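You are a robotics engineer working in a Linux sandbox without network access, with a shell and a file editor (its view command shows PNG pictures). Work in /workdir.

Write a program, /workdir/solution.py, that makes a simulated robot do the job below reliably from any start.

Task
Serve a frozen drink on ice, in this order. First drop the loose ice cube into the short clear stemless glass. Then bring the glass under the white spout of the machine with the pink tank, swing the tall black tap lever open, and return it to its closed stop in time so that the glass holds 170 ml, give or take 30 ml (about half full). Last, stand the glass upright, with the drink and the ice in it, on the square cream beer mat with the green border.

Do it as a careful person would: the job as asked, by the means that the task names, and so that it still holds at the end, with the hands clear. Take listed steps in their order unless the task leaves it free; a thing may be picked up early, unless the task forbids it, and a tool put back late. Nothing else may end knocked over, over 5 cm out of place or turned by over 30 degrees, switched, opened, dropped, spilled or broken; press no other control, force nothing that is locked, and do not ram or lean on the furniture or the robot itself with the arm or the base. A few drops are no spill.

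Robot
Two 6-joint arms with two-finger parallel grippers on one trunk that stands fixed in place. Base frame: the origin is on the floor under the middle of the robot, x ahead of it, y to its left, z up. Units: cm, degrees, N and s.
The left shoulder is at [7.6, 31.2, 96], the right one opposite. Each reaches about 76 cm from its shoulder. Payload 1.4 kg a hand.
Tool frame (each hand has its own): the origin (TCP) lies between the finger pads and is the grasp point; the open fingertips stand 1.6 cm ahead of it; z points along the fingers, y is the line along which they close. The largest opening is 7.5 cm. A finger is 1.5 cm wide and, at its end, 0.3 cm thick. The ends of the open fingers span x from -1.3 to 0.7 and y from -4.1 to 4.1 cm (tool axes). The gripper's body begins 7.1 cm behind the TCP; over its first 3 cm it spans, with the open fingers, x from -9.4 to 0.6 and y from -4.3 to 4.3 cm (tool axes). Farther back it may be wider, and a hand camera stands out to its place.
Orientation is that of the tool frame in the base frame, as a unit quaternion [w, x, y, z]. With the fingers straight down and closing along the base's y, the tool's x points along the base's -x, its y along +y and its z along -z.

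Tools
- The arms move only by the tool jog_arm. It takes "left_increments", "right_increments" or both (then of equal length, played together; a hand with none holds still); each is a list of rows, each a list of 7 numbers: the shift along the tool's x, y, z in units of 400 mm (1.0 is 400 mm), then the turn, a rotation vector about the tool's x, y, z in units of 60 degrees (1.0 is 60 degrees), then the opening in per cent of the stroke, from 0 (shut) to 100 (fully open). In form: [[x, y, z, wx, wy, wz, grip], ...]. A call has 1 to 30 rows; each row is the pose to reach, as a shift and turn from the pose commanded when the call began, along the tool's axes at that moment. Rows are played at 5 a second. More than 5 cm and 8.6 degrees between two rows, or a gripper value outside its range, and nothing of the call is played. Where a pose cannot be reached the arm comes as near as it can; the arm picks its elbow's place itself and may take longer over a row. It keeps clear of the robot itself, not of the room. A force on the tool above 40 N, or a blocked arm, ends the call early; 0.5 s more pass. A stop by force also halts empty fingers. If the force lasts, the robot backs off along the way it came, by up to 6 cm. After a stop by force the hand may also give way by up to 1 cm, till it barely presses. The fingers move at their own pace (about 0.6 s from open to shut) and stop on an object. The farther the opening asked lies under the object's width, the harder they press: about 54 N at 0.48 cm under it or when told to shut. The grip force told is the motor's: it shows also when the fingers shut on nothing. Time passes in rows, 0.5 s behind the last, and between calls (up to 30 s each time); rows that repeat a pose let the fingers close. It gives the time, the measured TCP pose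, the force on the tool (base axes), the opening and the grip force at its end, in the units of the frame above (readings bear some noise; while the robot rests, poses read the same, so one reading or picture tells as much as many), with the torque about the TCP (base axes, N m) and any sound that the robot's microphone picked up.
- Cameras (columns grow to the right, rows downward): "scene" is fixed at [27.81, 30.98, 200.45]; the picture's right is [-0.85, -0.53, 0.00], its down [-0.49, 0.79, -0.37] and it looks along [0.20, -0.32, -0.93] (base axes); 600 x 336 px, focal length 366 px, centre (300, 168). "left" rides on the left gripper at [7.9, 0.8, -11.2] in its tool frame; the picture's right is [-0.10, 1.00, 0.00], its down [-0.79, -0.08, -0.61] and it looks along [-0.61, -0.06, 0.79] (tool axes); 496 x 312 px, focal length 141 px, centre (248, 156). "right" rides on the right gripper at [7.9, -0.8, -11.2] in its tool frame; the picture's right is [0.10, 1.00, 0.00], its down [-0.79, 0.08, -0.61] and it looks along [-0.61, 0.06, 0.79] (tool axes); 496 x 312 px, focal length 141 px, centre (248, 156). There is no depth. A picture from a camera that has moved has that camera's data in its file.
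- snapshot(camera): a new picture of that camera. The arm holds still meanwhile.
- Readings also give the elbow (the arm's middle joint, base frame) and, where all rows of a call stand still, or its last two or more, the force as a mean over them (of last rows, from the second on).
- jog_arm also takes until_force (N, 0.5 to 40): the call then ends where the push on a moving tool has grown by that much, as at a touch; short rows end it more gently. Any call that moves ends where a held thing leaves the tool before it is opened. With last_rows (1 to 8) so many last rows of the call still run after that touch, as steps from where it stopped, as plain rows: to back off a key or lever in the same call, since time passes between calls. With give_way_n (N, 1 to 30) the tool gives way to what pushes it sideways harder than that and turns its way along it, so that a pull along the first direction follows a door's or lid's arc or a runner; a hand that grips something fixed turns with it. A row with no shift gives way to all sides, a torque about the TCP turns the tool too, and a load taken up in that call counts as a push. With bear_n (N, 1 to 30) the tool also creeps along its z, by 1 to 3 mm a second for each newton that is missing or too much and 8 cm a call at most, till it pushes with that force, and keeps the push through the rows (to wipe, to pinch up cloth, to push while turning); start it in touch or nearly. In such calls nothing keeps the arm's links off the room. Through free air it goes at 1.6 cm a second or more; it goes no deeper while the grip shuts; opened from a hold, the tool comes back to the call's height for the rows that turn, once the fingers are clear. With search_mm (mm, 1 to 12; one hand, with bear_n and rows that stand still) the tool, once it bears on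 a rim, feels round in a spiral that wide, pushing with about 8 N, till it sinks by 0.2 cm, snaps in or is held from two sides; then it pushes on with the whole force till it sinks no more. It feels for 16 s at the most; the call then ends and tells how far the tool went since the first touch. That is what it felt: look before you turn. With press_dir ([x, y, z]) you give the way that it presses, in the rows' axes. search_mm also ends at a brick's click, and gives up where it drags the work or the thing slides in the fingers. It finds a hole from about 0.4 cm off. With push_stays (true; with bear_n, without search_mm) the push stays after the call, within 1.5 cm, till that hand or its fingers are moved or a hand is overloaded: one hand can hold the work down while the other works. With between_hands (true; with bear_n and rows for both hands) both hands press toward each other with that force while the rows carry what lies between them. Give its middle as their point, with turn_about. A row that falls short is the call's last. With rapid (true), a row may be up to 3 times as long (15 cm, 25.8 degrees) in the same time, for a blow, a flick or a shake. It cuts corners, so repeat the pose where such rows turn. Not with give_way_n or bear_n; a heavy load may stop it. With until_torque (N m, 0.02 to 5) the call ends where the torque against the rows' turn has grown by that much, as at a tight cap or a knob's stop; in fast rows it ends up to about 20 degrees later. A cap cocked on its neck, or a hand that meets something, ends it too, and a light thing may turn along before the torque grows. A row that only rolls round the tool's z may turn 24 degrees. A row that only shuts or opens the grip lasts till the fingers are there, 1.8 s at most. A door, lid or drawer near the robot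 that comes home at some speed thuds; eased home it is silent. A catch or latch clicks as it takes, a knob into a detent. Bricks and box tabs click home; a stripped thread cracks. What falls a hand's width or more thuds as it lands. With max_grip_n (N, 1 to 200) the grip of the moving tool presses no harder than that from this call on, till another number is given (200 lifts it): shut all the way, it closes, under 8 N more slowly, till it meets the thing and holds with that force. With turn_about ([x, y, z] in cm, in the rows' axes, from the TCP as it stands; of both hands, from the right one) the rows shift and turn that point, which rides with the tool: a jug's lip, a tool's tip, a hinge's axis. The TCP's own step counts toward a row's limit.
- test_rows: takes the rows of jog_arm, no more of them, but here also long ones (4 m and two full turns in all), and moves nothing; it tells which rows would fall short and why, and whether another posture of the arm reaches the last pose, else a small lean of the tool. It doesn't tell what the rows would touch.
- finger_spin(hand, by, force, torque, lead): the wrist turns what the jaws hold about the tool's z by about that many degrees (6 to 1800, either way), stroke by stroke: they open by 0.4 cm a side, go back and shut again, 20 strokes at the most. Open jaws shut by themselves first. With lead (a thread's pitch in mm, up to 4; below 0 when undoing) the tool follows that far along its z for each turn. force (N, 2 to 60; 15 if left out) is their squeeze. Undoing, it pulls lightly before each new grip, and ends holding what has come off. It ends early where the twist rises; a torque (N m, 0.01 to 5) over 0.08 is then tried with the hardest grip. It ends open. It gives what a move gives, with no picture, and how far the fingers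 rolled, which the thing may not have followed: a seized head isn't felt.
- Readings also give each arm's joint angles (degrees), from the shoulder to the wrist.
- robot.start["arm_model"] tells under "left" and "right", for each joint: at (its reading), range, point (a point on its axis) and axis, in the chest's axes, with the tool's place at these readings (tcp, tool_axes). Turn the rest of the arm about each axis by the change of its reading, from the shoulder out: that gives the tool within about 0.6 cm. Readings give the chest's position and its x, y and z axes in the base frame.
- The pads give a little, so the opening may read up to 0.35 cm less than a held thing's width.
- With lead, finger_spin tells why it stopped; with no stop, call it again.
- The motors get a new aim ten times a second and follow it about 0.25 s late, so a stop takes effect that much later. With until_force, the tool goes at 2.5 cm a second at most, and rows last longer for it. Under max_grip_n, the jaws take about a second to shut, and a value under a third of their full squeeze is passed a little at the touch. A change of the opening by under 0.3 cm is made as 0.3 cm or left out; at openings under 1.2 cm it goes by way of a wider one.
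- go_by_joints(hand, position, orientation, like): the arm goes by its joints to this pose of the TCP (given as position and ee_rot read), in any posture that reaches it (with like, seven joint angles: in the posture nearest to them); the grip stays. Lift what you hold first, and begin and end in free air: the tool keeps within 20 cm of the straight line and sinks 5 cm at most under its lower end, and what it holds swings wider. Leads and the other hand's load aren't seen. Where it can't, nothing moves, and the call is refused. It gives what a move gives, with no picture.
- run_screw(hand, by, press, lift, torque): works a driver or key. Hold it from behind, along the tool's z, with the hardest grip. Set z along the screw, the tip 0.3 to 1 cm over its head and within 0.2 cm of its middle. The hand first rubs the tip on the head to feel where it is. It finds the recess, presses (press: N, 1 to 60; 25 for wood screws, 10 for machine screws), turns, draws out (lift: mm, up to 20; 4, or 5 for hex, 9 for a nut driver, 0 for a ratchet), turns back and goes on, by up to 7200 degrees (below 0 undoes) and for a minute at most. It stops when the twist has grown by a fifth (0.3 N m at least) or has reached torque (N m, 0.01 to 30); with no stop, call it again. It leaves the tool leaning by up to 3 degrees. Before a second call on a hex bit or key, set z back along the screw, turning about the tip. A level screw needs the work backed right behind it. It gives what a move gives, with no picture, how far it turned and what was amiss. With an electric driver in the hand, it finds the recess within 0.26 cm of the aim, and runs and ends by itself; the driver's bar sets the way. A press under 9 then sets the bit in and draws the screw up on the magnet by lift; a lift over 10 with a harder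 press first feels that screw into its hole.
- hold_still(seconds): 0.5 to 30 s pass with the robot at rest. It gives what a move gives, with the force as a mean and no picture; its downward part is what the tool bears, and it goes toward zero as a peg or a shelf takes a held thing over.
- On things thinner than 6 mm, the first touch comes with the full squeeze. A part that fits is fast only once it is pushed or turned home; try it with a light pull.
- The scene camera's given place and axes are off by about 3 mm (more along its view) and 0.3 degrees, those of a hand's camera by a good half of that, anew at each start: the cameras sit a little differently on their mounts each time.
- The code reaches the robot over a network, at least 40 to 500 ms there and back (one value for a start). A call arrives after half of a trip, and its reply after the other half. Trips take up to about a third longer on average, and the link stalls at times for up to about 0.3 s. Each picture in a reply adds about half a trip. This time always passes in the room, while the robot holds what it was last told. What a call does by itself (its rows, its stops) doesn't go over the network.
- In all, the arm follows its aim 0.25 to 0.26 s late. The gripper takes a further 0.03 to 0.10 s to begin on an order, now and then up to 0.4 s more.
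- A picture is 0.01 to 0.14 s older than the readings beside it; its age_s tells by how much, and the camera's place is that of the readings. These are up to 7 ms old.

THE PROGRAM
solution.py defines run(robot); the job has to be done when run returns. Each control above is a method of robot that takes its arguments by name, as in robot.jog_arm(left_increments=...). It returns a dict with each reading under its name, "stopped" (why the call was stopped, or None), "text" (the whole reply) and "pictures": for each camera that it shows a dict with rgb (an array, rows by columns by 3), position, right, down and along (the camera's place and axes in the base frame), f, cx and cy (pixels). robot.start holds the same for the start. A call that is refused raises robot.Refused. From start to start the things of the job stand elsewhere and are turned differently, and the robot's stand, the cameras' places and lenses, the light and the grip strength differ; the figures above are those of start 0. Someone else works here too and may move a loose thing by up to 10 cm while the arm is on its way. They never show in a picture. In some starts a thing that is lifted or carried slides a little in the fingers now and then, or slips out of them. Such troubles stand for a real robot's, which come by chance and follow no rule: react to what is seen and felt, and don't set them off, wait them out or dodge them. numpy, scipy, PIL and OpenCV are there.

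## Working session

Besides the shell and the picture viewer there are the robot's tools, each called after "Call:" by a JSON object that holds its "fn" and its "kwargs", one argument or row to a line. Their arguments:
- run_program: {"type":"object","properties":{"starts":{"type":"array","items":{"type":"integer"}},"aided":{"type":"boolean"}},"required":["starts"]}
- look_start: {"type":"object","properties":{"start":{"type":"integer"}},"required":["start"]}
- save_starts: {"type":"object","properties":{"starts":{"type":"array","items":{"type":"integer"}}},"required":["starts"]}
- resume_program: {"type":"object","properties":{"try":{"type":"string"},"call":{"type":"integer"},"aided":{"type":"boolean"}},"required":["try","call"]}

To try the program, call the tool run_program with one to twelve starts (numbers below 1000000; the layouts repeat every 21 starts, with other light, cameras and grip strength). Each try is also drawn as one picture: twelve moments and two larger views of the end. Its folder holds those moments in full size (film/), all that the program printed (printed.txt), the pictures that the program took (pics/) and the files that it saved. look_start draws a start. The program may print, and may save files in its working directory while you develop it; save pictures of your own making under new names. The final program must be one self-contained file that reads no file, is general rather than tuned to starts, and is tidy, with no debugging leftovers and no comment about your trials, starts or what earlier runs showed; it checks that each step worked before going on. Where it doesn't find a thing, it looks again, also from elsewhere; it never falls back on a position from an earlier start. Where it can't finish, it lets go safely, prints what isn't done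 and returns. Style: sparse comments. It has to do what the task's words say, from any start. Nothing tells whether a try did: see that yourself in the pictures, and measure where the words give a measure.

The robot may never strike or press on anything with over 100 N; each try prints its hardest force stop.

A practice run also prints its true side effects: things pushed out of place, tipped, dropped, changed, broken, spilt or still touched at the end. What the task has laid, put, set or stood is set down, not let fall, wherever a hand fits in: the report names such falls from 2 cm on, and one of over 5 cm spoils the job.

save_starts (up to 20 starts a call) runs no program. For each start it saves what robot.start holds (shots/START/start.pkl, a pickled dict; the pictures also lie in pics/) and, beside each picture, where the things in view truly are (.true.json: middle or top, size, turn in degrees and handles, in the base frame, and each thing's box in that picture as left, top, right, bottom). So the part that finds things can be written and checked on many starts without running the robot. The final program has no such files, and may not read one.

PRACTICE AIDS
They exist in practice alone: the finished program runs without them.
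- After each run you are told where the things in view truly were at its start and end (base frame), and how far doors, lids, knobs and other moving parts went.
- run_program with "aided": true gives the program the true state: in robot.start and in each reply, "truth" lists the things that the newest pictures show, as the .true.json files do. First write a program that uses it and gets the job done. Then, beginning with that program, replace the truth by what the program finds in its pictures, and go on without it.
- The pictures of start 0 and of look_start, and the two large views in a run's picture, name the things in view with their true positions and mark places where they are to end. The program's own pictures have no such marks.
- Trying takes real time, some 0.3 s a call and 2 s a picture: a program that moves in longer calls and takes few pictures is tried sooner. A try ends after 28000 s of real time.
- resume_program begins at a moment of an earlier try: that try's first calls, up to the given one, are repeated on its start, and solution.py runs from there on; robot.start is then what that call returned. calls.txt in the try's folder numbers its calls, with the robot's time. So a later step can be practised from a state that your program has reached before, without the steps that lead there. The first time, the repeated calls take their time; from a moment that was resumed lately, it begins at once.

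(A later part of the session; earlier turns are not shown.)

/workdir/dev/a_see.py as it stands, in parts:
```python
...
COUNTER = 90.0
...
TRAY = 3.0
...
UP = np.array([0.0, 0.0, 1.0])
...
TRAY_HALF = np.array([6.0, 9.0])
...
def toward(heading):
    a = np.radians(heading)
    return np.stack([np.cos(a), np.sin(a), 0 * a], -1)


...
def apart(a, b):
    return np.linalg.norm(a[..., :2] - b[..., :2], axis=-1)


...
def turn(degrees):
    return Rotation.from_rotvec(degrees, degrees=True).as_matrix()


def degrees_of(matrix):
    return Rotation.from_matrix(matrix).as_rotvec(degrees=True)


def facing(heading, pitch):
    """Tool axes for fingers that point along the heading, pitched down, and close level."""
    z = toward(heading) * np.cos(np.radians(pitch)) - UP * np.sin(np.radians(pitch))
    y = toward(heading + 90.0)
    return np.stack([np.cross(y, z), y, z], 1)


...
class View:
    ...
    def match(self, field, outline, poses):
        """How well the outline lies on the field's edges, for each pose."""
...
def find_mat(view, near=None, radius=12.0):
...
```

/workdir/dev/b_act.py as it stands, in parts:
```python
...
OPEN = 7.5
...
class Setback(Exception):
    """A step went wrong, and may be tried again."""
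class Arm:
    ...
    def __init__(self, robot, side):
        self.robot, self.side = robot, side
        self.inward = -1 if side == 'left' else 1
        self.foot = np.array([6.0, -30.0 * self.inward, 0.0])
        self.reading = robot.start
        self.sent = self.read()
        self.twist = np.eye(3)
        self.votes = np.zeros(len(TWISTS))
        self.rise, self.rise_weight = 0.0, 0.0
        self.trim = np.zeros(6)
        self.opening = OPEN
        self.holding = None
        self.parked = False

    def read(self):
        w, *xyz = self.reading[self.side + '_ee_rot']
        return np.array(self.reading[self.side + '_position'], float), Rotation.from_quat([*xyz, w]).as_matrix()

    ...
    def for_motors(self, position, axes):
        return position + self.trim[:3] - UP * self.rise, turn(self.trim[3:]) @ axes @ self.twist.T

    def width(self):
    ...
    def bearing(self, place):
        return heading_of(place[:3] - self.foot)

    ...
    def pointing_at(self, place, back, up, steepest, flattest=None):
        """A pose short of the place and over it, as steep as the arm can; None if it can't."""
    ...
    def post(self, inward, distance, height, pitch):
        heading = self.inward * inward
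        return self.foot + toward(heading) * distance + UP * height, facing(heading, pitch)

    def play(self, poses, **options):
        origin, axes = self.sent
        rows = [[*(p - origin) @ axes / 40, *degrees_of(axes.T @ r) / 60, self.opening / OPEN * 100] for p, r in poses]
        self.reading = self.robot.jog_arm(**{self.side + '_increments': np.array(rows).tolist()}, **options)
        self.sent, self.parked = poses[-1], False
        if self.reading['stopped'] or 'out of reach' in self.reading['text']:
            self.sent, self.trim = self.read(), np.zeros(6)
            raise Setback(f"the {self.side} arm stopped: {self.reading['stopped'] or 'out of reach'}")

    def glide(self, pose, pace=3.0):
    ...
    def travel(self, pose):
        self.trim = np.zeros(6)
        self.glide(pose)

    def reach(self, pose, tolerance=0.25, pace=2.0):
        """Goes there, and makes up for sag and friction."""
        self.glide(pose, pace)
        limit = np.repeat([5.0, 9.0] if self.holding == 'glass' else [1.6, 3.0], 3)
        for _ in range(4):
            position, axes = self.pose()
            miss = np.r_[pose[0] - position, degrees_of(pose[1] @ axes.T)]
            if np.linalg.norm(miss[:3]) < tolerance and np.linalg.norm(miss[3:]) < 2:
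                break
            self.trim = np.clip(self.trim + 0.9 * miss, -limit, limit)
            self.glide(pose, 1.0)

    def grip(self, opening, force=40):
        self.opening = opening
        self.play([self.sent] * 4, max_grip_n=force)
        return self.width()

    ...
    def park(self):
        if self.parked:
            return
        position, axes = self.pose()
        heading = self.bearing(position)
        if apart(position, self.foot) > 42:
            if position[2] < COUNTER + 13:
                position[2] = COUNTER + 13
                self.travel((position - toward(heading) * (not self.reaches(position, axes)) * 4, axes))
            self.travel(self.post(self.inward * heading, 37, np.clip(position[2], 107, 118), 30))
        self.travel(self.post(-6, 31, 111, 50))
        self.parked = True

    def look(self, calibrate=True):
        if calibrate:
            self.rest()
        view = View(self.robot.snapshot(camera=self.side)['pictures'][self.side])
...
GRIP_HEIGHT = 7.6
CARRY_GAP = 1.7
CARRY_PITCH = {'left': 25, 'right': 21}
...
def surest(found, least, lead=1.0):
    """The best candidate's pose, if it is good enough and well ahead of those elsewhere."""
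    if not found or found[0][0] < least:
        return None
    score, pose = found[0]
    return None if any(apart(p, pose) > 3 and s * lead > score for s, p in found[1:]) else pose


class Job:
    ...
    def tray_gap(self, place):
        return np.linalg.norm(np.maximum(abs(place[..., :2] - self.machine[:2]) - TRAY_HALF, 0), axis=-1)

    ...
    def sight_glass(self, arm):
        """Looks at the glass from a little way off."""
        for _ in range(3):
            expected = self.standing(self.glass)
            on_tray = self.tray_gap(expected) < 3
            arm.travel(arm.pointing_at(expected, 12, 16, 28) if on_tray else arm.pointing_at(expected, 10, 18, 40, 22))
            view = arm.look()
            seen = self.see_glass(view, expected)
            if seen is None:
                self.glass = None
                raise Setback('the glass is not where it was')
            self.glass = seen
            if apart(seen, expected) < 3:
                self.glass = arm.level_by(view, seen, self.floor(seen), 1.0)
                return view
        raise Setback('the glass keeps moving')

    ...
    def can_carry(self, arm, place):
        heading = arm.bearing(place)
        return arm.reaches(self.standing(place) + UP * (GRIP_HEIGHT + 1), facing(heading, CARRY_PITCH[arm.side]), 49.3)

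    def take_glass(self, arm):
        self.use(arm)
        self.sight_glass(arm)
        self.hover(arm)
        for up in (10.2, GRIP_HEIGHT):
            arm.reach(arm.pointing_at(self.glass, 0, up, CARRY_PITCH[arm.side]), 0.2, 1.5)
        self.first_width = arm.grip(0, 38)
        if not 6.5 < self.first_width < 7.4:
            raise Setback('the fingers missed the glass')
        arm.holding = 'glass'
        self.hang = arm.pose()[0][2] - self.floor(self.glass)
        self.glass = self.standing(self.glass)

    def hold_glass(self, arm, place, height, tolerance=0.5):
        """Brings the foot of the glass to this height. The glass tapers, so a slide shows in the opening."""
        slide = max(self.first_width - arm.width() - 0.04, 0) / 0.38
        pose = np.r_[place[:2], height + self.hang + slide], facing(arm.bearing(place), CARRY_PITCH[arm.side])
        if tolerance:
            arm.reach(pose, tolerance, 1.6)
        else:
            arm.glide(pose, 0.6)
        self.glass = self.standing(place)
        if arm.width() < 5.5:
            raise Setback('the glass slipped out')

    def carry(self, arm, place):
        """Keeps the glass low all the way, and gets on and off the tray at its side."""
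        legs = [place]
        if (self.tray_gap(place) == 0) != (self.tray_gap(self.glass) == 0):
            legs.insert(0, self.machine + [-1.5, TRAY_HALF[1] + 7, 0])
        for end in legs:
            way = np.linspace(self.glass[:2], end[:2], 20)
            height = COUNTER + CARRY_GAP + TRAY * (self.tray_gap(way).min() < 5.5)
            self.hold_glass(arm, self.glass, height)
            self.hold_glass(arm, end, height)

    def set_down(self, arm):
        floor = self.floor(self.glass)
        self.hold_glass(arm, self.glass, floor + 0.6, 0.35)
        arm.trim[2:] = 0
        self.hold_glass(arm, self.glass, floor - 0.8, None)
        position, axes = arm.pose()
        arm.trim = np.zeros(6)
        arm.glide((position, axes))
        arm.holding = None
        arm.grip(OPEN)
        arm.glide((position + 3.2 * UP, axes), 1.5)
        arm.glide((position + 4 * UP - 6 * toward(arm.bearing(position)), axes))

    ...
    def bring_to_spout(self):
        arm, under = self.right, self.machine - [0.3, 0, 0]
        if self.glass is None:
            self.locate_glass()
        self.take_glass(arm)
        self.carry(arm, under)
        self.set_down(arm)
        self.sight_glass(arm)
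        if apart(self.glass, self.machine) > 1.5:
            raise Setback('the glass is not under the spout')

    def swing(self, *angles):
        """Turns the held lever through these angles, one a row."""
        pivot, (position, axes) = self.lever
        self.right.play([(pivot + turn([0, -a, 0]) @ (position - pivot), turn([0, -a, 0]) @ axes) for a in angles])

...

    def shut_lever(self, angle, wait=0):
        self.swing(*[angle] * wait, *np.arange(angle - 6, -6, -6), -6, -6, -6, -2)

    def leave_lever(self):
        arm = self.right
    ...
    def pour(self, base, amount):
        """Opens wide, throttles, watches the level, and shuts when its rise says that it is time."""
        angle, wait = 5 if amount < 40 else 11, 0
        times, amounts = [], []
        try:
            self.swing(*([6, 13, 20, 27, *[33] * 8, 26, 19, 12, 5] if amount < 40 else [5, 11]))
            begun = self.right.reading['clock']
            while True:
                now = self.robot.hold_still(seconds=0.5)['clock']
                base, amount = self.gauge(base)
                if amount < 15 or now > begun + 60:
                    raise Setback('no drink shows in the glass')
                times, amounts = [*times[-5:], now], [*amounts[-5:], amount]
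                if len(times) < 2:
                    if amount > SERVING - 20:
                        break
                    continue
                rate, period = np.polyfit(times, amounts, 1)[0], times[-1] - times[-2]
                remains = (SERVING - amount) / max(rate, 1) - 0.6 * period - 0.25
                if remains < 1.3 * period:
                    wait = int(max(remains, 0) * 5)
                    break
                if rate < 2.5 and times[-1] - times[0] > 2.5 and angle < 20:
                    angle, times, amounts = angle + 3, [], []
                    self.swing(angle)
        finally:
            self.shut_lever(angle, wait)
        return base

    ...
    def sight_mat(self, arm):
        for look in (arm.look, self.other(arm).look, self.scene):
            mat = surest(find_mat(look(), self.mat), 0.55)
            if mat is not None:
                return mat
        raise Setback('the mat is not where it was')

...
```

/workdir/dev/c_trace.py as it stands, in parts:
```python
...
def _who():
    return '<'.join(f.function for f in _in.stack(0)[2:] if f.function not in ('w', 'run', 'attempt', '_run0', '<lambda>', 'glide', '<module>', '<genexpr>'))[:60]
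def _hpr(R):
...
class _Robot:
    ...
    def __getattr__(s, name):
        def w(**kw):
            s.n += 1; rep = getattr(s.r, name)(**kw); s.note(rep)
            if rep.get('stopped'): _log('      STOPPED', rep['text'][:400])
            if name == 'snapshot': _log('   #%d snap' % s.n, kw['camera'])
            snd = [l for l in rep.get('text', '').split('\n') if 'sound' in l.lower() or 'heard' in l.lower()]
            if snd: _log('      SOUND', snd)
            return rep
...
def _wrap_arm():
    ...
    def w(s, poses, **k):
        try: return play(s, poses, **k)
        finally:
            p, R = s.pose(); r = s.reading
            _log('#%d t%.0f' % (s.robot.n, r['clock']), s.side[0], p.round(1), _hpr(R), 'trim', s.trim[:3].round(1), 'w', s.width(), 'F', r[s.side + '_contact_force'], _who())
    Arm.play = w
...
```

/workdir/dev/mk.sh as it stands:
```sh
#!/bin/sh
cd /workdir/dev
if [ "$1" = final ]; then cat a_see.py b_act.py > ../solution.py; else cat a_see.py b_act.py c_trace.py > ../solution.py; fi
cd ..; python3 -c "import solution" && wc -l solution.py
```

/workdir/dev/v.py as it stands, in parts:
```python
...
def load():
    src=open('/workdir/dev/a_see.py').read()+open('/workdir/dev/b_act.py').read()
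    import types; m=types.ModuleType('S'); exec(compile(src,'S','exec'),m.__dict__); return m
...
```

View /workdir/out/a.png

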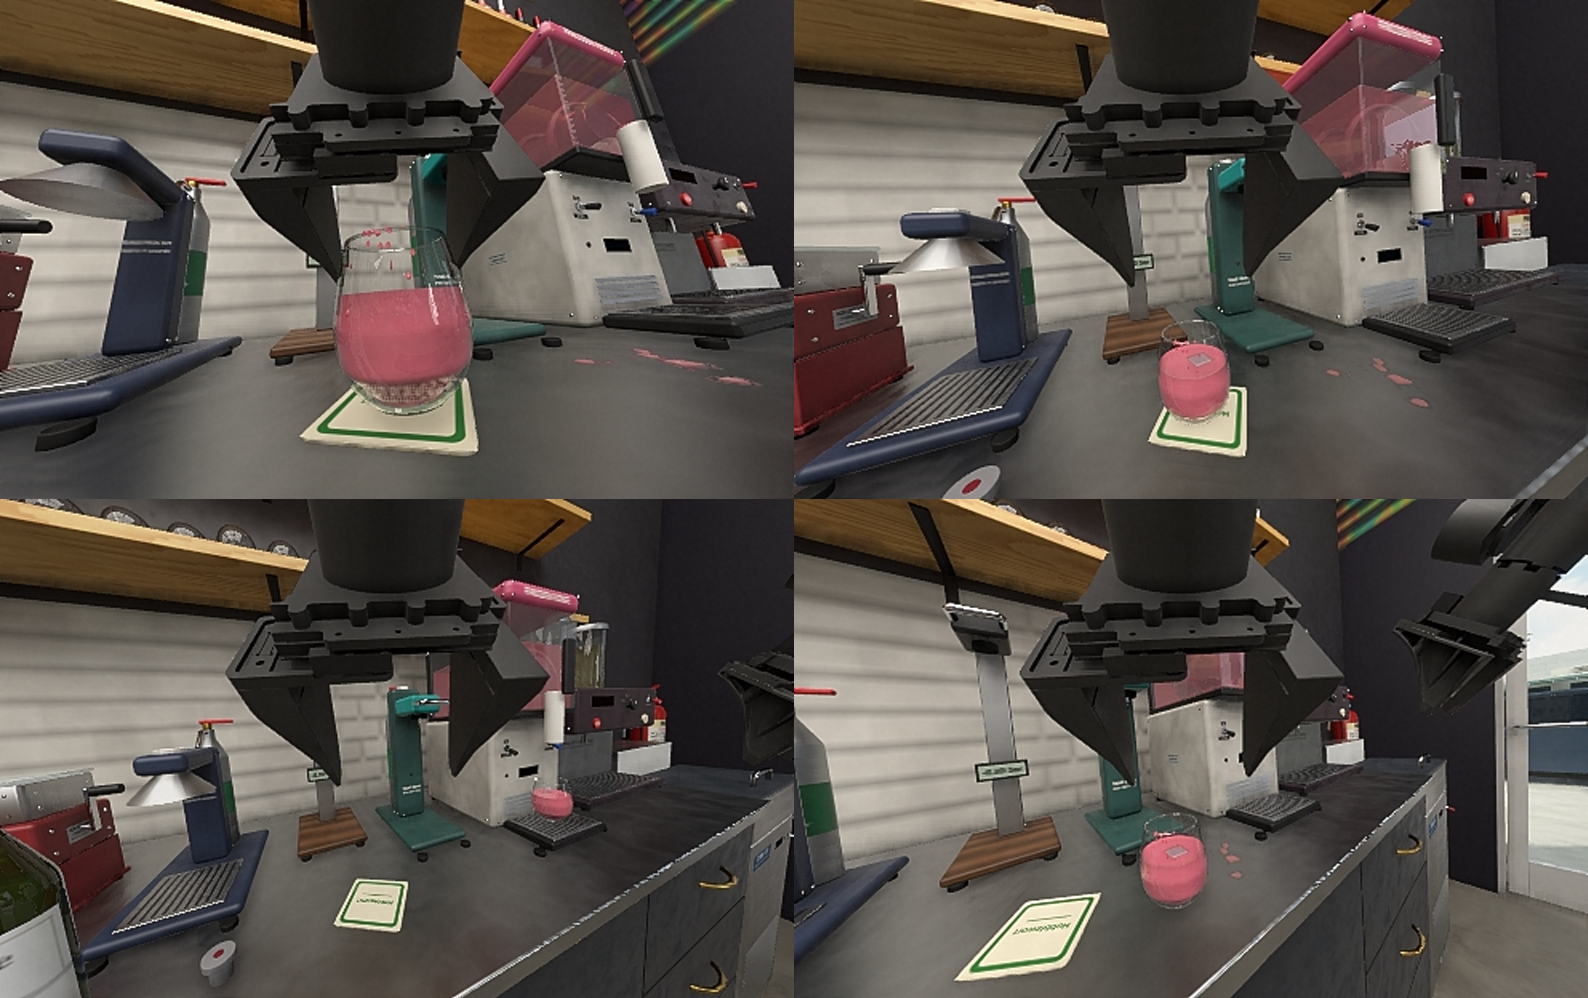

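```bash
cd /workdir && python3 - <<'E'
s=open('dev/b_act.py').read()
def rep(a,b):
    global s
    assert s.count(a)==1,(s.count(a),a)
    s=s.replace(a,b)
rep("""        self.trim = np.zeros(6)
        self.opening = OPEN
        self.holding = None
        self.parked = False
""","""        self.trim, self.sag = np.zeros(6), 0.0
        self.opening = OPEN
        self.holding = None
        self.parked = self.astray = False
""")
rep("""        return position + self.trim[:3] - UP * self.rise, turn(self.trim[3:]) @ axes @ self.twist.T
""","""        out = toward(self.bearing(position))
        return (position + self.trim[:3] + self.sag * (UP + 0.33 * out) - UP * self.rise,
                turn(self.trim[3:] + 1.6 * self.sag * np.cross(out, UP)) @ axes @ self.twist.T)
""")
rep("""            self.sent, self.trim = self.read(), np.zeros(6)
""","""            self.sent, self.trim, self.astray = self.read(), np.zeros(6), True
""")
rep('''        """Goes there, and makes up for sag and friction."""
        self.glide(pose, pace)
        limit = np.repeat([5.0, 9.0] if self.holding == 'glass' else [1.6, 3.0], 3)
        for _ in range(4):
            position, axes = self.pose()
            miss = np.r_[pose[0] - position, degrees_of(pose[1] @ axes.T)]
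            if np.linalg.norm(miss[:3]) < tolerance and np.linalg.norm(miss[3:]) < 2:
                break
''','''        """Goes there, and makes up for friction."""
        self.trim[2] = 0
        self.glide(pose, pace)
        limit = np.repeat([2.0, 4.0], 3)
        for _ in range(4):
            position, axes = self.pose()
            miss = np.r_[pose[0] - position, degrees_of(pose[1] @ axes.T)]
            if np.linalg.norm(miss[:3] * [1, 1, 0.7]) < tolerance and np.linalg.norm(miss[3:]) < 2:
                break
''')
rep("""        self.travel(self.post(-6, 31, 111, 50))
        self.parked = True
""","""        self.travel(self.post(-6, 31, 111, 50))
        if self.astray:  # a stop has left the motors' aim unknown
            *xyz, w = Rotation.from_matrix(self.sent[1]).as_quat().tolist()
            self.reading = self.robot.go_by_joints(hand=self.side, position=self.sent[0].tolist(), orientation=[w, *xyz])
        self.parked, self.astray = True, False
""")
rep("CARRY_GAP = 1.7","CARRY_GAP = 2.0")
rep("""        for up in (10.2, GRIP_HEIGHT):
            arm.reach(arm.pointing_at(self.glass, 0, up, CARRY_PITCH[arm.side]), 0.2, 1.5)
""","""        for up, tolerance in ((10.2, 0.4), (GRIP_HEIGHT, 0.22)):
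            arm.reach(arm.pointing_at(self.glass, 0, up, CARRY_PITCH[arm.side]), tolerance, 1.5)
""")
rep("""        self.hang = arm.pose()[0][2] - self.floor(self.glass)
""","""        self.hang = arm.pose()[0][2] - self.floor(self.glass)
        arm.sag = 1.35 + self.amount / 100
""")
rep('''        """Keeps the glass low all the way, and gets on and off the tray at its side."""
        legs = [place]
        if (self.tray_gap(place) == 0) != (self.tray_gap(self.glass) == 0):
            legs.insert(0, self.machine + [-1.5, TRAY_HALF[1] + 7, 0])
        for end in legs:
            way = np.linspace(self.glass[:2], end[:2], 20)
            height = COUNTER + CARRY_GAP + TRAY * (self.tray_gap(way).min() < 5.5)
            self.hold_glass(arm, self.glass, height)
            self.hold_glass(arm, end, height)

    def set_down(self, arm):
        floor = self.floor(self.glass)
        self.hold_glass(arm, self.glass, floor + 0.6, 0.35)
        arm.trim[2:] = 0
        self.hold_glass(arm, self.glass, floor - 0.8, None)
        position, axes = arm.pose()
        arm.trim = np.zeros(6)
        arm.glide((position, axes))
        arm.holding = None
''','''        """Keeps the glass low all the way. Over the tray, the tall fingers have to pass in front of the spout."""
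        leaves, enters = self.tray_gap(self.glass) == 0, self.tray_gap(place) == 0
        lanes = [self.glass[1]] * int(leaves) + [self.machine[1] + TRAY_HALF[1] + 7] * int(leaves != enters)
        legs = [np.array([self.machine[0] - 4, y]) for y in lanes + [place[1]] * int(enters)]
        held = None
        for end in [*legs, place]:
            way = np.linspace(self.glass[:2], end[:2], 20)
            height = COUNTER + CARRY_GAP + TRAY * (self.tray_gap(way).min() < 5.5)
            if height != held:
                self.hold_glass(arm, self.glass, height)
            arm.trim, held = np.zeros(6), height
            self.hold_glass(arm, end, height, 0.4 if end is place else 0.9)

    def set_down(self, arm):
        arm.trim[2] = 0
        self.hold_glass(arm, self.glass, self.floor(self.glass) - 0.6, None)
        arm.trim, arm.sag = np.zeros(6), 0.0
        self.hold_glass(arm, self.glass, self.floor(self.glass) - 0.6, None)
        position, axes = arm.pose()
        arm.holding = None
''')
rep("""        pose = np.r_[place[:2], height + self.hang + slide], facing(arm.bearing(place), CARRY_PITCH[arm.side])
        if tolerance:
            arm.reach(pose, tolerance, 1.6)
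""","""        position = np.r_[place[:2], height + self.hang + slide]
        pose = position, facing(arm.bearing(position), CARRY_PITCH[arm.side])
        if tolerance:
            arm.reach(pose, tolerance, 1.4)
""")
rep("self.machine - [0.3, 0, 0]","self.machine - [0.5, 0, 0]")
rep('''    def swing(self, *angles):
        """Turns the held lever through these angles, one a row."""
        pivot, (position, axes) = self.lever
''','''    def swing(self, angle, wait=0, stay=0):
        """Turns the held lever to this angle, with so many rows of rest before and after."""
        pivot, (position, axes) = self.lever
        now = -degrees_of(self.right.sent[1] @ axes.T)[1]
        angles = [now] * wait + [*np.linspace(now, angle, int(abs(angle - now) / 7.5) + 2)[1:]] + [angle] * stay
''')
rep('''    def shut_lever(self, angle, wait=0):
        self.swing(*[angle] * wait, *np.arange(angle - 6, -6, -6), -6, -6, -6, -2)

''','')
rep("""        angle, wait = 5 if amount < 40 else 11, 0
        times, amounts = [], []
        try:
            self.swing(*([6, 13, 20, 27, *[33] * 8, 26, 19, 12, 5] if amount < 40 else [5, 11]))
""","""        angle, wait = 9, 0
        times, amounts = [], []
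        try:
            if amount < 40:
                self.swing(35, stay=2)
            self.swing(angle)
""")
rep("""            self.shut_lever(angle, wait)
""","""            self.swing(-6, wait, 3)
""")
rep("""        for _ in range(3):
            aim = self.mat
            self.carry(arm, aim[:3] - 3.5 * toward(arm.bearing(aim)))
            self.mat = self.sight_mat(arm)
            if not self.can_carry(arm, self.mat):
                raise Setback('the mat is out of reach')
            if apart(self.mat, aim) < 2.5:
                break
        self.carry(arm, self.mat[:3])
""","""        for _ in range(4):
            self.carry(arm, self.mat[:3])
            self.mat = self.sight_mat(arm)
            if apart(self.mat, self.glass) < 1.2:
                break
            if not self.can_carry(arm, self.mat):
                raise Setback('the mat is out of reach')
""")
rep("mat = surest(find_mat(look(), self.mat), 0.55)","mat = surest(find_mat(look(), self.mat), 0.5)")
rep("""                arm.holding = None
                arm.grip(OPEN)
        for arm in sorted""","""                arm.holding, arm.sag = None, 0.0
                arm.grip(OPEN)
        for arm in sorted""")
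open('dev/b_act.py','w').write(s)
t=open('dev/c_trace.py').read()
t=t.replace("'_run0', '<lambda>'","'_run0', '_run_code', '_run_module_as_main', '<lambda>'").replace("s.trim[:3].round(1)","s.trim.round(1)").replace("rep['text'][:400]","rep['stopped'][:100]")
open('dev/c_trace.py','w').write(t)
E
sh dev/mk.sh
```

```text
1102 solution.py
```

Call:
{"fn": "run_program", "kwargs": {
  "starts": [2,1,3],
  "aided": true
}}

```text
start 2: the program ran to its end; ended at 386 s after 196 calls; force stops 0; side effects: none; picture: runs/015_start2/film.png
truly, at the start (base frame, cm): ice cube middle [50.9, 15.0, 91.2], turned 158.0 degrees; juice glass middle [49.6, -3.6, 94.6], turned -113.0 degrees; beer mat middle [60.9, 14.2, 90.1], turned 58.0 degrees; wine valve stopper middle [48.4, 33.0, 91.5], turned 90.0 degrees; finished riesling bottle middle [55.0, 45.0, 105.1], turned -90.0 degrees; frozen drink machine stir switch middle [66.3, -21.5, 109.4], turned to -20.0 degrees (shut -20.0, open 20.0); lid middle [55.0, 45.0, 119.5], turned -90.0 degrees; tongs middle [55.5, 65.3, 91.5], turned 100.0 degrees; mixer cabinet left door middle [48.9, 28.7, 47.0], turned to 0.0 degrees (shut 0.0, open 100.0); frozen drink tap middle [59.2, -29.0, 126.5], turned to -0.0 degrees (shut 0.0, open 35.0)
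truly, at the end (base frame, cm): juice glass middle [63.7, 12.8, 94.8], turned -100.0 degrees; beer mat middle [60.9, 14.2, 90.1], turned 58.0 degrees; wine valve stopper middle [48.4, 33.0, 91.5], turned 90.0 degrees; lid middle [55.0, 45.0, 119.5], turned -90.0 degrees; finished riesling bottle middle [55.0, 45.0, 105.1], turned -90.0 degrees; frozen drink tap middle [59.2, -29.0, 126.5], turned to -0.0 degrees (shut 0.0, open 35.0); frozen drink machine chill switch middle [66.3, -36.5, 109.4], turned to -20.0 degrees (shut -20.0, open 20.0); frozen drink machine stir switch middle [66.3, -21.5, 109.4], turned to -20.0 degrees (shut -20.0, open 20.0); wine dispenser red wine button middle [67.3, -55.5, 113.8], slid to -0.0 (shut 0.0, open 0.3); glass froster frost button middle [74.4, 41.0, 115.2], slid to -0.0 (shut 0.0, open 0.3)
truly, parts that move: frozen drink machine stir switch turns from -20 (shut) to 20 (open) degrees: -20 at the start, -20 to -20 on the way, -20 at the end; mixer cabinet left door turns from 0 (shut) to 100 (open) degrees: 0 at the start, 0 to 0 on the way, 0 at the end; frozen drink tap turns from 0 (shut) to 35 (open) degrees: -0 at the start, -0 to 30.5 on the way, -0 at the end; glass froster frost button slides from 0 (shut) to 3 (open) mm: -0 at the start, -0 to -0 on the way, -0 at the end; frozen drink machine chill switch turns from -20 (shut) to 20 (open) degrees: -20 at the start, -20 to -20 on the way, -20 at the end; soda carbonator head slides from 0 (shut) to 40 (open) mm: 1.2 at the start, 1.2 to 1.2 on the way, 1.2 at the end; wine dispenser red wine button slides from 0 (shut) to 3 (open) mm: -0 at the start, -0 to -0 on the way, -0 at the end; wine dispenser size dial turns from 0 (shut) to 120 (open) degrees: 60 at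 the start, 60 to 60 on the way, 60 at the end
Served about 176 ml on ice.

start 1: the program ran to its end; ended at 161 s after 83 calls; force stops 3, the hardest at 59 N; side effects: none; picture: runs/015_start1/film.png
truly, at the start (base frame, cm): ice cube middle [64.6, 20.6, 91.2], turned -109.0 degrees; juice glass middle [69.3, -12.5, 94.6], turned -59.0 degrees; beer mat middle [60.4, 3.4, 90.1], turned -115.0 degrees; finished riesling bottle middle [55.0, 40.0, 105.1], turned -90.0 degrees; wine valve stopper middle [62.1, 28.0, 91.5], turned 90.0 degrees; wine valve stopper middle [72.1, 28.0, 91.5], turned 90.0 degrees; tongs middle [55.5, 60.3, 91.5], turned 100.0 degrees; frozen drink machine stir switch middle [66.3, -26.5, 109.4], turned to -20.0 degrees (shut -20.0, open 20.0); frozen drink machine chill switch middle [66.3, -41.5, 109.4], turned to -20.0 degrees (shut -20.0, open 20.0); lid middle [55.0, 40.0, 119.5], turned -90.0 degrees; frozen drink tap middle [59.2, -34.0, 126.5], turned to -0.0 degrees (shut 0.0, open 35.0); mixer cabinet left door middle [48.9, 23.7, 47.0], turned to 0.0 degrees (shut 0.0, open 100.0); mixer cabinet right door middle [48.9, -18.7, 47.0], turned to 0.0 degrees (shut 0.0, open 100.0)
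truly, at the end (base frame, cm): ice cube middle [64.6, 20.6, 91.2], turned -109.0 degrees; juice glass middle [75.0, -14.4, 94.6], turned -58.0 degrees; beer mat middle [60.4, 3.4, 90.1], turned -115.0 degrees; lid middle [55.0, 40.0, 119.5], turned -90.0 degrees; finished riesling bottle middle [55.0, 40.0, 105.1], turned -90.0 degrees; frozen drink tap middle [59.2, -34.0, 126.5], turned to -0.0 degrees (shut 0.0, open 35.0); frozen drink machine stir switch middle [66.3, -26.5, 109.4], turned to -20.0 degrees (shut -20.0, open 20.0); frozen drink machine chill switch middle [66.3, -41.5, 109.4], turned to -20.0 degrees (shut -20.0, open 20.0); wine valve stopper middle [62.1, 28.0, 91.5], turned 90.0 degrees; wine valve stopper middle [72.1, 28.0, 91.5], turned 90.0 degrees
truly, parts that move: frozen drink machine stir switch turns from -20 (shut) to 20 (open) degrees: -20 at the start, -20 to -20 on the way, -20 at the end; frozen drink machine chill switch turns from -20 (shut) to 20 (open) degrees: -20 at the start, -20 to -20 on the way, -20 at the end; frozen drink tap turns from 0 (shut) to 35 (open) degrees: -0 at the start, -0 to -0 on the way, -0 at the end; mixer cabinet left door turns from 0 (shut) to 100 (open) degrees: 0 at the start, 0 to 0 on the way, 0 at the end; mixer cabinet right door turns from 0 (shut) to 100 (open) degrees: 0 at the start, 0 to 0 on the way, 0 at the end; wine dispenser red wine button slides from 0 (shut) to 3 (open) mm: -0 at the start, -0 to -0 on the way, -0 at the end; soda carbonator head slides from 0 (shut) to 40 (open) mm: 1.2 at the start, 1.2 to 1.2 on the way, 1.2 at the end; wine vacuum pump head slides from 0 (shut) to 40 (open) mm: 0.2 at the start, 0.2 to 0.2 on the way, 0.2 at the end
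Setback: the right arm cannot reach
Setback: the right arm stopped: stopped in row 16 (right hand): the force on the tool passed its limit at 40 N (the readings are from after the stop); the commanded pose is now the measured one
Setback: the right arm stopped: stopped in row 5 (right hand): the force on the tool passed its limit at 50 N (the readings are from after the stop); the commanded pose is now the measured one
Setback: the right arm stopped: stopped in row 6 (right hand): the force on the tool passed its limit at 59 N (the readings are from after the stop); the commanded pose is now the measured one
Setback: the right arm cannot reach
Not done: drop the ice cube into the glass, bring the glass under the spout, fill the glass, stand the glass on the mat

start 3: the program ran to its end; ended at 384 s after 192 calls; force stops 0; side effects: none; picture: runs/015_start3/film.png
truly, at the start (base frame, cm): ice cube middle [48.5, 15.5, 91.2], turned -65.0 degrees; juice glass middle [49.6, 3.8, 94.6], turned 86.0 degrees; beer mat middle [64.8, 1.0, 90.1], turned 44.0 degrees; wine valve stopper middle [56.0, 37.4, 91.5], turned 90.0 degrees; wine valve stopper middle [66.0, 37.4, 91.5], turned 90.0 degrees; finished riesling bottle middle [55.0, 55.0, 105.1], turned -90.0 degrees; frozen drink machine stir switch middle [66.3, -11.5, 109.4], turned to -20.0 degrees (shut -20.0, open 20.0); cup cabinet top drawer middle [63.5, -55.0, 69.2], slid to 0.0 (shut 0.0, open 38.0); lid middle [55.0, 55.0, 119.5], turned -90.0 degrees; mixer cabinet left door middle [48.9, 38.7, 47.0], turned to 0.0 degrees (shut 0.0, open 100.0); frozen drink tap middle [59.2, -19.0, 126.5], turned to -0.0 degrees (shut 0.0, open 35.0)
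truly, at the end (base frame, cm): juice glass middle [65.8, 1.6, 94.8], turned 87.0 degrees; beer mat middle [64.5, 0.7, 90.1], turned 45.0 degrees; wine valve stopper middle [56.0, 37.4, 91.5], turned 90.0 degrees; lid middle [55.0, 55.0, 119.5], turned -90.0 degrees; finished riesling bottle middle [55.0, 55.0, 105.1], turned -90.0 degrees; frozen drink tap middle [59.2, -19.0, 126.5], turned to -0.0 degrees (shut 0.0, open 35.0); wine dispenser red wine button middle [67.3, -45.5, 113.8], slid to -0.0 (shut 0.0, open 0.3); wine valve stopper middle [66.0, 37.4, 91.5], turned 90.0 degrees; frozen drink machine stir switch middle [66.3, -11.5, 109.4], turned to -20.0 degrees (shut -20.0, open 20.0)
truly, parts that move: frozen drink machine stir switch turns from -20 (shut) to 20 (open) degrees: -20 at the start, -20 to -20 on the way, -20 at the end; cup cabinet top drawer slides from 0 (shut) to 380 (open) mm: 0 at the start, 0 to 0 on the way, 0 at the end; mixer cabinet left door turns from 0 (shut) to 100 (open) degrees: 0 at the start, 0 to 0 on the way, 0 at the end; frozen drink tap turns from 0 (shut) to 35 (open) degrees: -0 at the start, -0 to 31.9 on the way, -0 at the end; frozen drink machine chill switch turns from -20 (shut) to 20 (open) degrees: -20 at the start, -20 to -20 on the way, -20 at the end; wine dispenser red wine button slides from 0 (shut) to 3 (open) mm: -0 at the start, -0 to -0 on the way, -0 at the end; wine dispenser size dial turns from 0 (shut) to 120 (open) degrees: 60 at the start, 60 to 60 on the way, 60 at the end; soda carbonator head slides from 0 (shut) to 40 (open) mm: 1.2 at the start, 1.2 to 1.2 on the way, 1.2 at the end
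Setback: the right arm stopped: stopped in row 5 (right hand): the held thing left the tool; the commanded pose is now the measured one
Served about 181 ml on ice.
```

```bash
cd /workdir; cat > dev/tr.sh <<'E'
#!/bin/sh
# tr.sh run from to  (call numbers)
awk -v a=$2 -v b=${3:-9999} '{ if (match($0,/#[0-9]+/) && RSTART<=4) n=substr($0,RSTART+1,RLENGTH-1)+0; if (n>=a && n<=b) print }' /workdir/runs/$1*/trace.txt | grep -v "${4:-zzz}" | sed -e 's/  */ /g' -e 's/ None//g' -e 's/trim \[0\. 0\. 0\. 0\. 0\. 0\.\] //' -e 's/<add_ice//; s/<bring_to_spout//; s/<serve//' | cut -c1-165
E
chmod +x dev/tr.sh; dev/tr.sh 015_start1 15
```

```text
#15 t26 l [ 42.6 16.9 115.1] [-19.4 45.1 -0. ] w 7.5 F [-2.9, 1.7, -5.0] travel<survey
 #17 snap left
 look l twist [-0. 2.2 -0.9] rise 0.00 survey
 find_mat 0.80 [ 59.83 3.21 91.35 -25. ] | 0.62 [ 62.28 1.82 90.05 -24. ] (0.5s)
#18 t32 l [ 37.1 33.1 111.2] [ 6.1 49.5 0.3] w 7.5 F [1.7, 0.6, 3.0] travel<park<use<locate<locate_glass
#19 t35 r [ 42.7 -16.8 114.9] [19.4 44.8 -0.1] w 7.5 F [-2.2, -1.0, -3.8] travel<locate<locate_glass
 #21 snap right
 look r twist [1.9 3.9 0.5] rise -1.49 locate<locate_glass
 find_glass 0.35 [ 69.15 -12. 90.01] | 0.35 [ 69.23 -11.98 89.95] (1.2s)
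#22 t41 r [ 36.7 -33.2 110.9] [-6. 50.3 0.1] w 7.5 F [1.0, 0.4, 0.3] travel<park<use<locate<locate_ice
#23 t44 l [ 42.7 16.9 115.2] [-19.5 44.7 -0.1] w 7.5 F [-2.5, 1.7, -4.0] travel<locate<locate_ice
 #25 snap left
 look l twist [-0.1 2.2 -1. ] rise -1.20 locate<locate_ice
 find_ice 0.88 [ 64.36 20.26 90.88 -18. ] | 0.66 [ 73.18 -15.09 89.44 -3. ] (0.7s)
#26 t47 l [ 42.7 16.8 115.2] [-19.5 44.8 -0.1] w 7.5 F [0.6, -0.6, 1.4] travel<free_spot<move_aside
 #28 snap left
 look l twist [-0.1 2.2 -1. ] rise -1.20 free_spot<move_aside
#29 t52 l [ 36.9 33.3 111. ] [ 6.1 50. 0.2] w 7.5 F [2.6, -1.3, 3.0] travel<park<use<take_glass<move_aside
#30 t56 r [ 59.4 -15. 108.3] [15.2 39.5 0.1] w 7.5 F [-11.6, -3.1, -6.1] travel<sight_glass<take_glass<move_aside
 #32 snap right
 look r twist [1.8 4.1 0.5] rise -1.49 sight_glass<take_glass<move_aside
 find_glass 0.66 [ 69.01 -12.13 90.07] | 0.66 [ 68.96 -12.12 90.13] (0.5s)
 TRUE glass [75.0, -14.4, 94.6] 0
#33 t61 r [ 67.6 -12.8 102.9] [15.6 35.4 0.1] w 7.5 F [-14.0, -4.0, -6.3] travel<hover<take_glass<move_aside
 #35 snap right
 look r twist [1.8 4.1 0.5] rise -1.51 hover<take_glass<move_aside
 refine 0.04 [ 68.48 -12.85 90.36]
#36 t64 r [ 62.8 -14. 104.5] [15.8 37.2 0.1] w 7.5 F [10.5, 3.0, 3.8] travel<hover<take_glass<move_aside
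#37 t66 r [ 59.7 -14.9 107. ] [15.7 40.8 -0.1] w 7.5 F [4.6, 1.9, 0.0] travel<sight_glass<hover<take_glass<move_aside
 #39 snap right
 look r twist [1.7 4. 0.5] rise -1.51 sight_glass<hover<take_glass<move_aside
 find_glass 0.51 [ 74.95 -14.06 90.13] | 0.37 [ 77.22 -13.22 89.1 ] (0.5s)
#40 t70 r [ 65. -16. 108.6] [13.4 34.3 -0.2] w 7.5 F [7.0, 1.3, 4.4] travel<sight_glass<hover<take_glass<move_aside
 #42 snap right
 look r twist [1.4 4.2 0.4] rise -1.51 sight_glass<hover<take_glass<move_aside
 find_glass 0.69 [ 74.93 -14.33 90.18] | 0.47 [ 76.72 -14.71 89.64] (0.4s)
PRINT Setback: the right arm cannot reach
#43 t76 r [ 42.3 -21.4 108.5] [13.4 29.8 0.1] w 7.5 F [2.2, 1.2, 2.2] travel<park<make_safe
#44 t78 r [ 36.9 -33. 111. ] [-5.8 49.9 0.1] w 7.5 F [-2.1, 0.8, -2.1] travel<park<make_safe
#45 t81 l [ 42.6 16.8 115.1] [-19.3 44.7 -0.2] w 7.5 F [-1.0, 1.1, -3.3] travel<free_spot<move_aside
 #47 snap left
 look l twist [-0.1 2.1 -1. ] rise -1.20 free_spot<move_aside
#48 t86 l [ 36.9 33.2 110.9] [ 6. 50.2 0.1] w 7.5 F [1.5, -0.5, 0.3] travel<park<use<take_glass<move_aside
 STOPPED stopped in row 16 (right hand): the force on the tool passed its limit at 40 N (the readings are fro
#49 t90 r [ 61.4 -18.9 108.6] [ 9.6 36.9 0.4] w 7.5 F [3.5, 0.3, 4.4] travel<sight_glass<take_glass<move_aside
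PRINT Setback: the right arm stopped: stopped in row 16 (right hand): the force on the tool passed its limit at 40 N (the readings are from after the stop); the comm
#50 t93 r [ 42.6 -22.7 108.5] [11.3 30.1 -0.1] w 7.5 F [2.1, 1.9, 2.2] travel<park<make_safe
#51 t95 r [ 36.8 -33.2 110.7] [-5.5 49.5 0.3] w 7.5 F [-1.7, 0.0, -2.3] travel<park<make_safe
#53 t99 l [ 42.6 16.9 114.9] [-19.3 45. -0.2] w 7.5 F [-3.4, 1.1, -5.0] travel<free_spot<move_aside
 #55 snap left
 look l twist [-0.1 2.2 -0.9] rise -1.20 free_spot<move_aside
#56 t104 l [ 36.9 33.2 111.1] [ 6. 50.2 0. ] w 7.5 F [3.6, 0.5, 5.3] travel<park<use<take_glass<move_aside
#57 t108 r [ 61.2 -18.3 108.4] [ 7. 42.2 1.3] w 7.5 F [-23.5, -3.5, -0.7] travel<sight_glass<take_glass<move_aside
 #59 snap right
 look r twist [2.3 4. 0.5] rise -1.57 sight_glass<take_glass<move_aside
 find_glass 0.48 [ 73.44 -14.59 90.86] | 0.48 [ 74.96 -13.97 89.86] (0.4s)
 STOPPED stopped in row 5 (right hand): the force on the tool passed its limit at 50 N (the readings are from
#60 t112 r [ 61.1 -18.7 106.8] [ 1.2 44.3 0.6] w 7.5 F [-0.4, 1.4, 2.4] travel<hover<take_glass<move_aside
PRINT Setback: the right arm stopped: stopped in row 5 (right hand): the force on the tool passed its limit at 50 N (the readings are from after the stop); the comma
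#61 t115 r [ 43.5 -22.7 106.6] [12.8 27.2 0.2] w 7.5 F [3.5, 1.1, 1.2] travel<park<make_safe
#62 t118 r [ 38. -33.4 110.3] [-4.4 46.4 1.1] w 7.5 F [-1.7, 0.6, -3.9] travel<park<make_safe
#64 t122 l [ 42.7 16.9 115.1] [-19.4 45. -0.2] w 7.5 F [-3.3, 1.5, -4.1] travel<free_spot<move_aside
 #66 snap left
 look l twist [-0.1 2.2 -1. ] rise -1.20 free_spot<move_aside
#67 t126 l [ 37.1 33.1 111. ] [ 6.1 50.4 0. ] w 7.5 F [1.0, -0.8, 2.8] travel<park<use<take_glass<move_aside
#68 t131 r [ 60.7 -18.5 108.7] [ 8.4 43.2 1. ] w 7.5 F [-19.3, -2.8, -2.2] travel<sight_glass<take_glass<move_aside
 #70 snap right
 look r twist [2.3 4. 0.6] rise -1.86 sight_glass<take_glass<move_aside
 find_glass 0.49 [ 73.29 -14.71 90.77] | 0.49 [ 73.3 -14.69 90.78] (0.4s)
 STOPPED stopped in row 6 (right hand): the force on the tool passed its limit at 59 N (the readings are from
#71 t135 r [ 61.4 -18.8 107.6] [-1.7 42.8 0.8] w 7.5 F [-1.8, 0.8, 0.6] travel<hover<take_glass<move_aside
PRINT Setback: the right arm stopped: stopped in row 6 (right hand): the force on the tool passed its limit at 59 N (the readings are from after the stop); the comma
#72 t138 r [ 43.8 -23.1 107.1] [13.2 27.7 0.2] w 7.5 F [5.3, 1.9, 2.8] travel<park<make_safe
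#73 t140 r [ 38.5 -33.7 110.2] [-3.6 46.9 0.8] w 7.5 F [-4.6, 0.5, -6.6] travel<park<make_safe
#75 t144 l [ 42.9 16.7 114.9] [-19.2 45.2 -0.1] w 7.5 F [-3.5, 1.4, -4.1] travel<free_spot<move_aside
 #77 snap left
 look l twist [-0.1 2.2 -1. ] rise -1.20 free_spot<move_aside
#78 t149 l [ 37.2 33.2 110.9] [ 6.2 50.5 -0.1] w 7.5 F [1.6, 0.1, 1.6] travel<park<use<take_glass<move_aside
#79 t153 r [ 60.8 -18.5 108.7] [ 8.5 42.4 0.6] w 7.5 F [-18.4, -3.4, -2.2] travel<sight_glass<take_glass<move_aside
 #81 snap right
 look r twist [2.2 4.1 0.7] rise -2.11 sight_glass<take_glass<move_aside
 find_glass 0.47 [ 75.15 -13.9 89.36] | 0.43 [ 73.67 -14.45 90.69] (0.4s)
PRINT Setback: the right arm cannot reach
#82 t159 r [ 42.3 -22.3 109.1] [11.8 30.4 -0.1] w 7.5 F [3.5, 0.4, 3.6] travel<park<make_safe
#83 t161 r [ 36.8 -33.1 110.9] [-6. 49.8 0.2] w 7.5 F [-1.2, 0.6, -3.2] travel<park<make_safe
PRINT Not done: drop the ice cube into the glass, bring the glass under the spout, fill the glass, stand the glass on the mat
```

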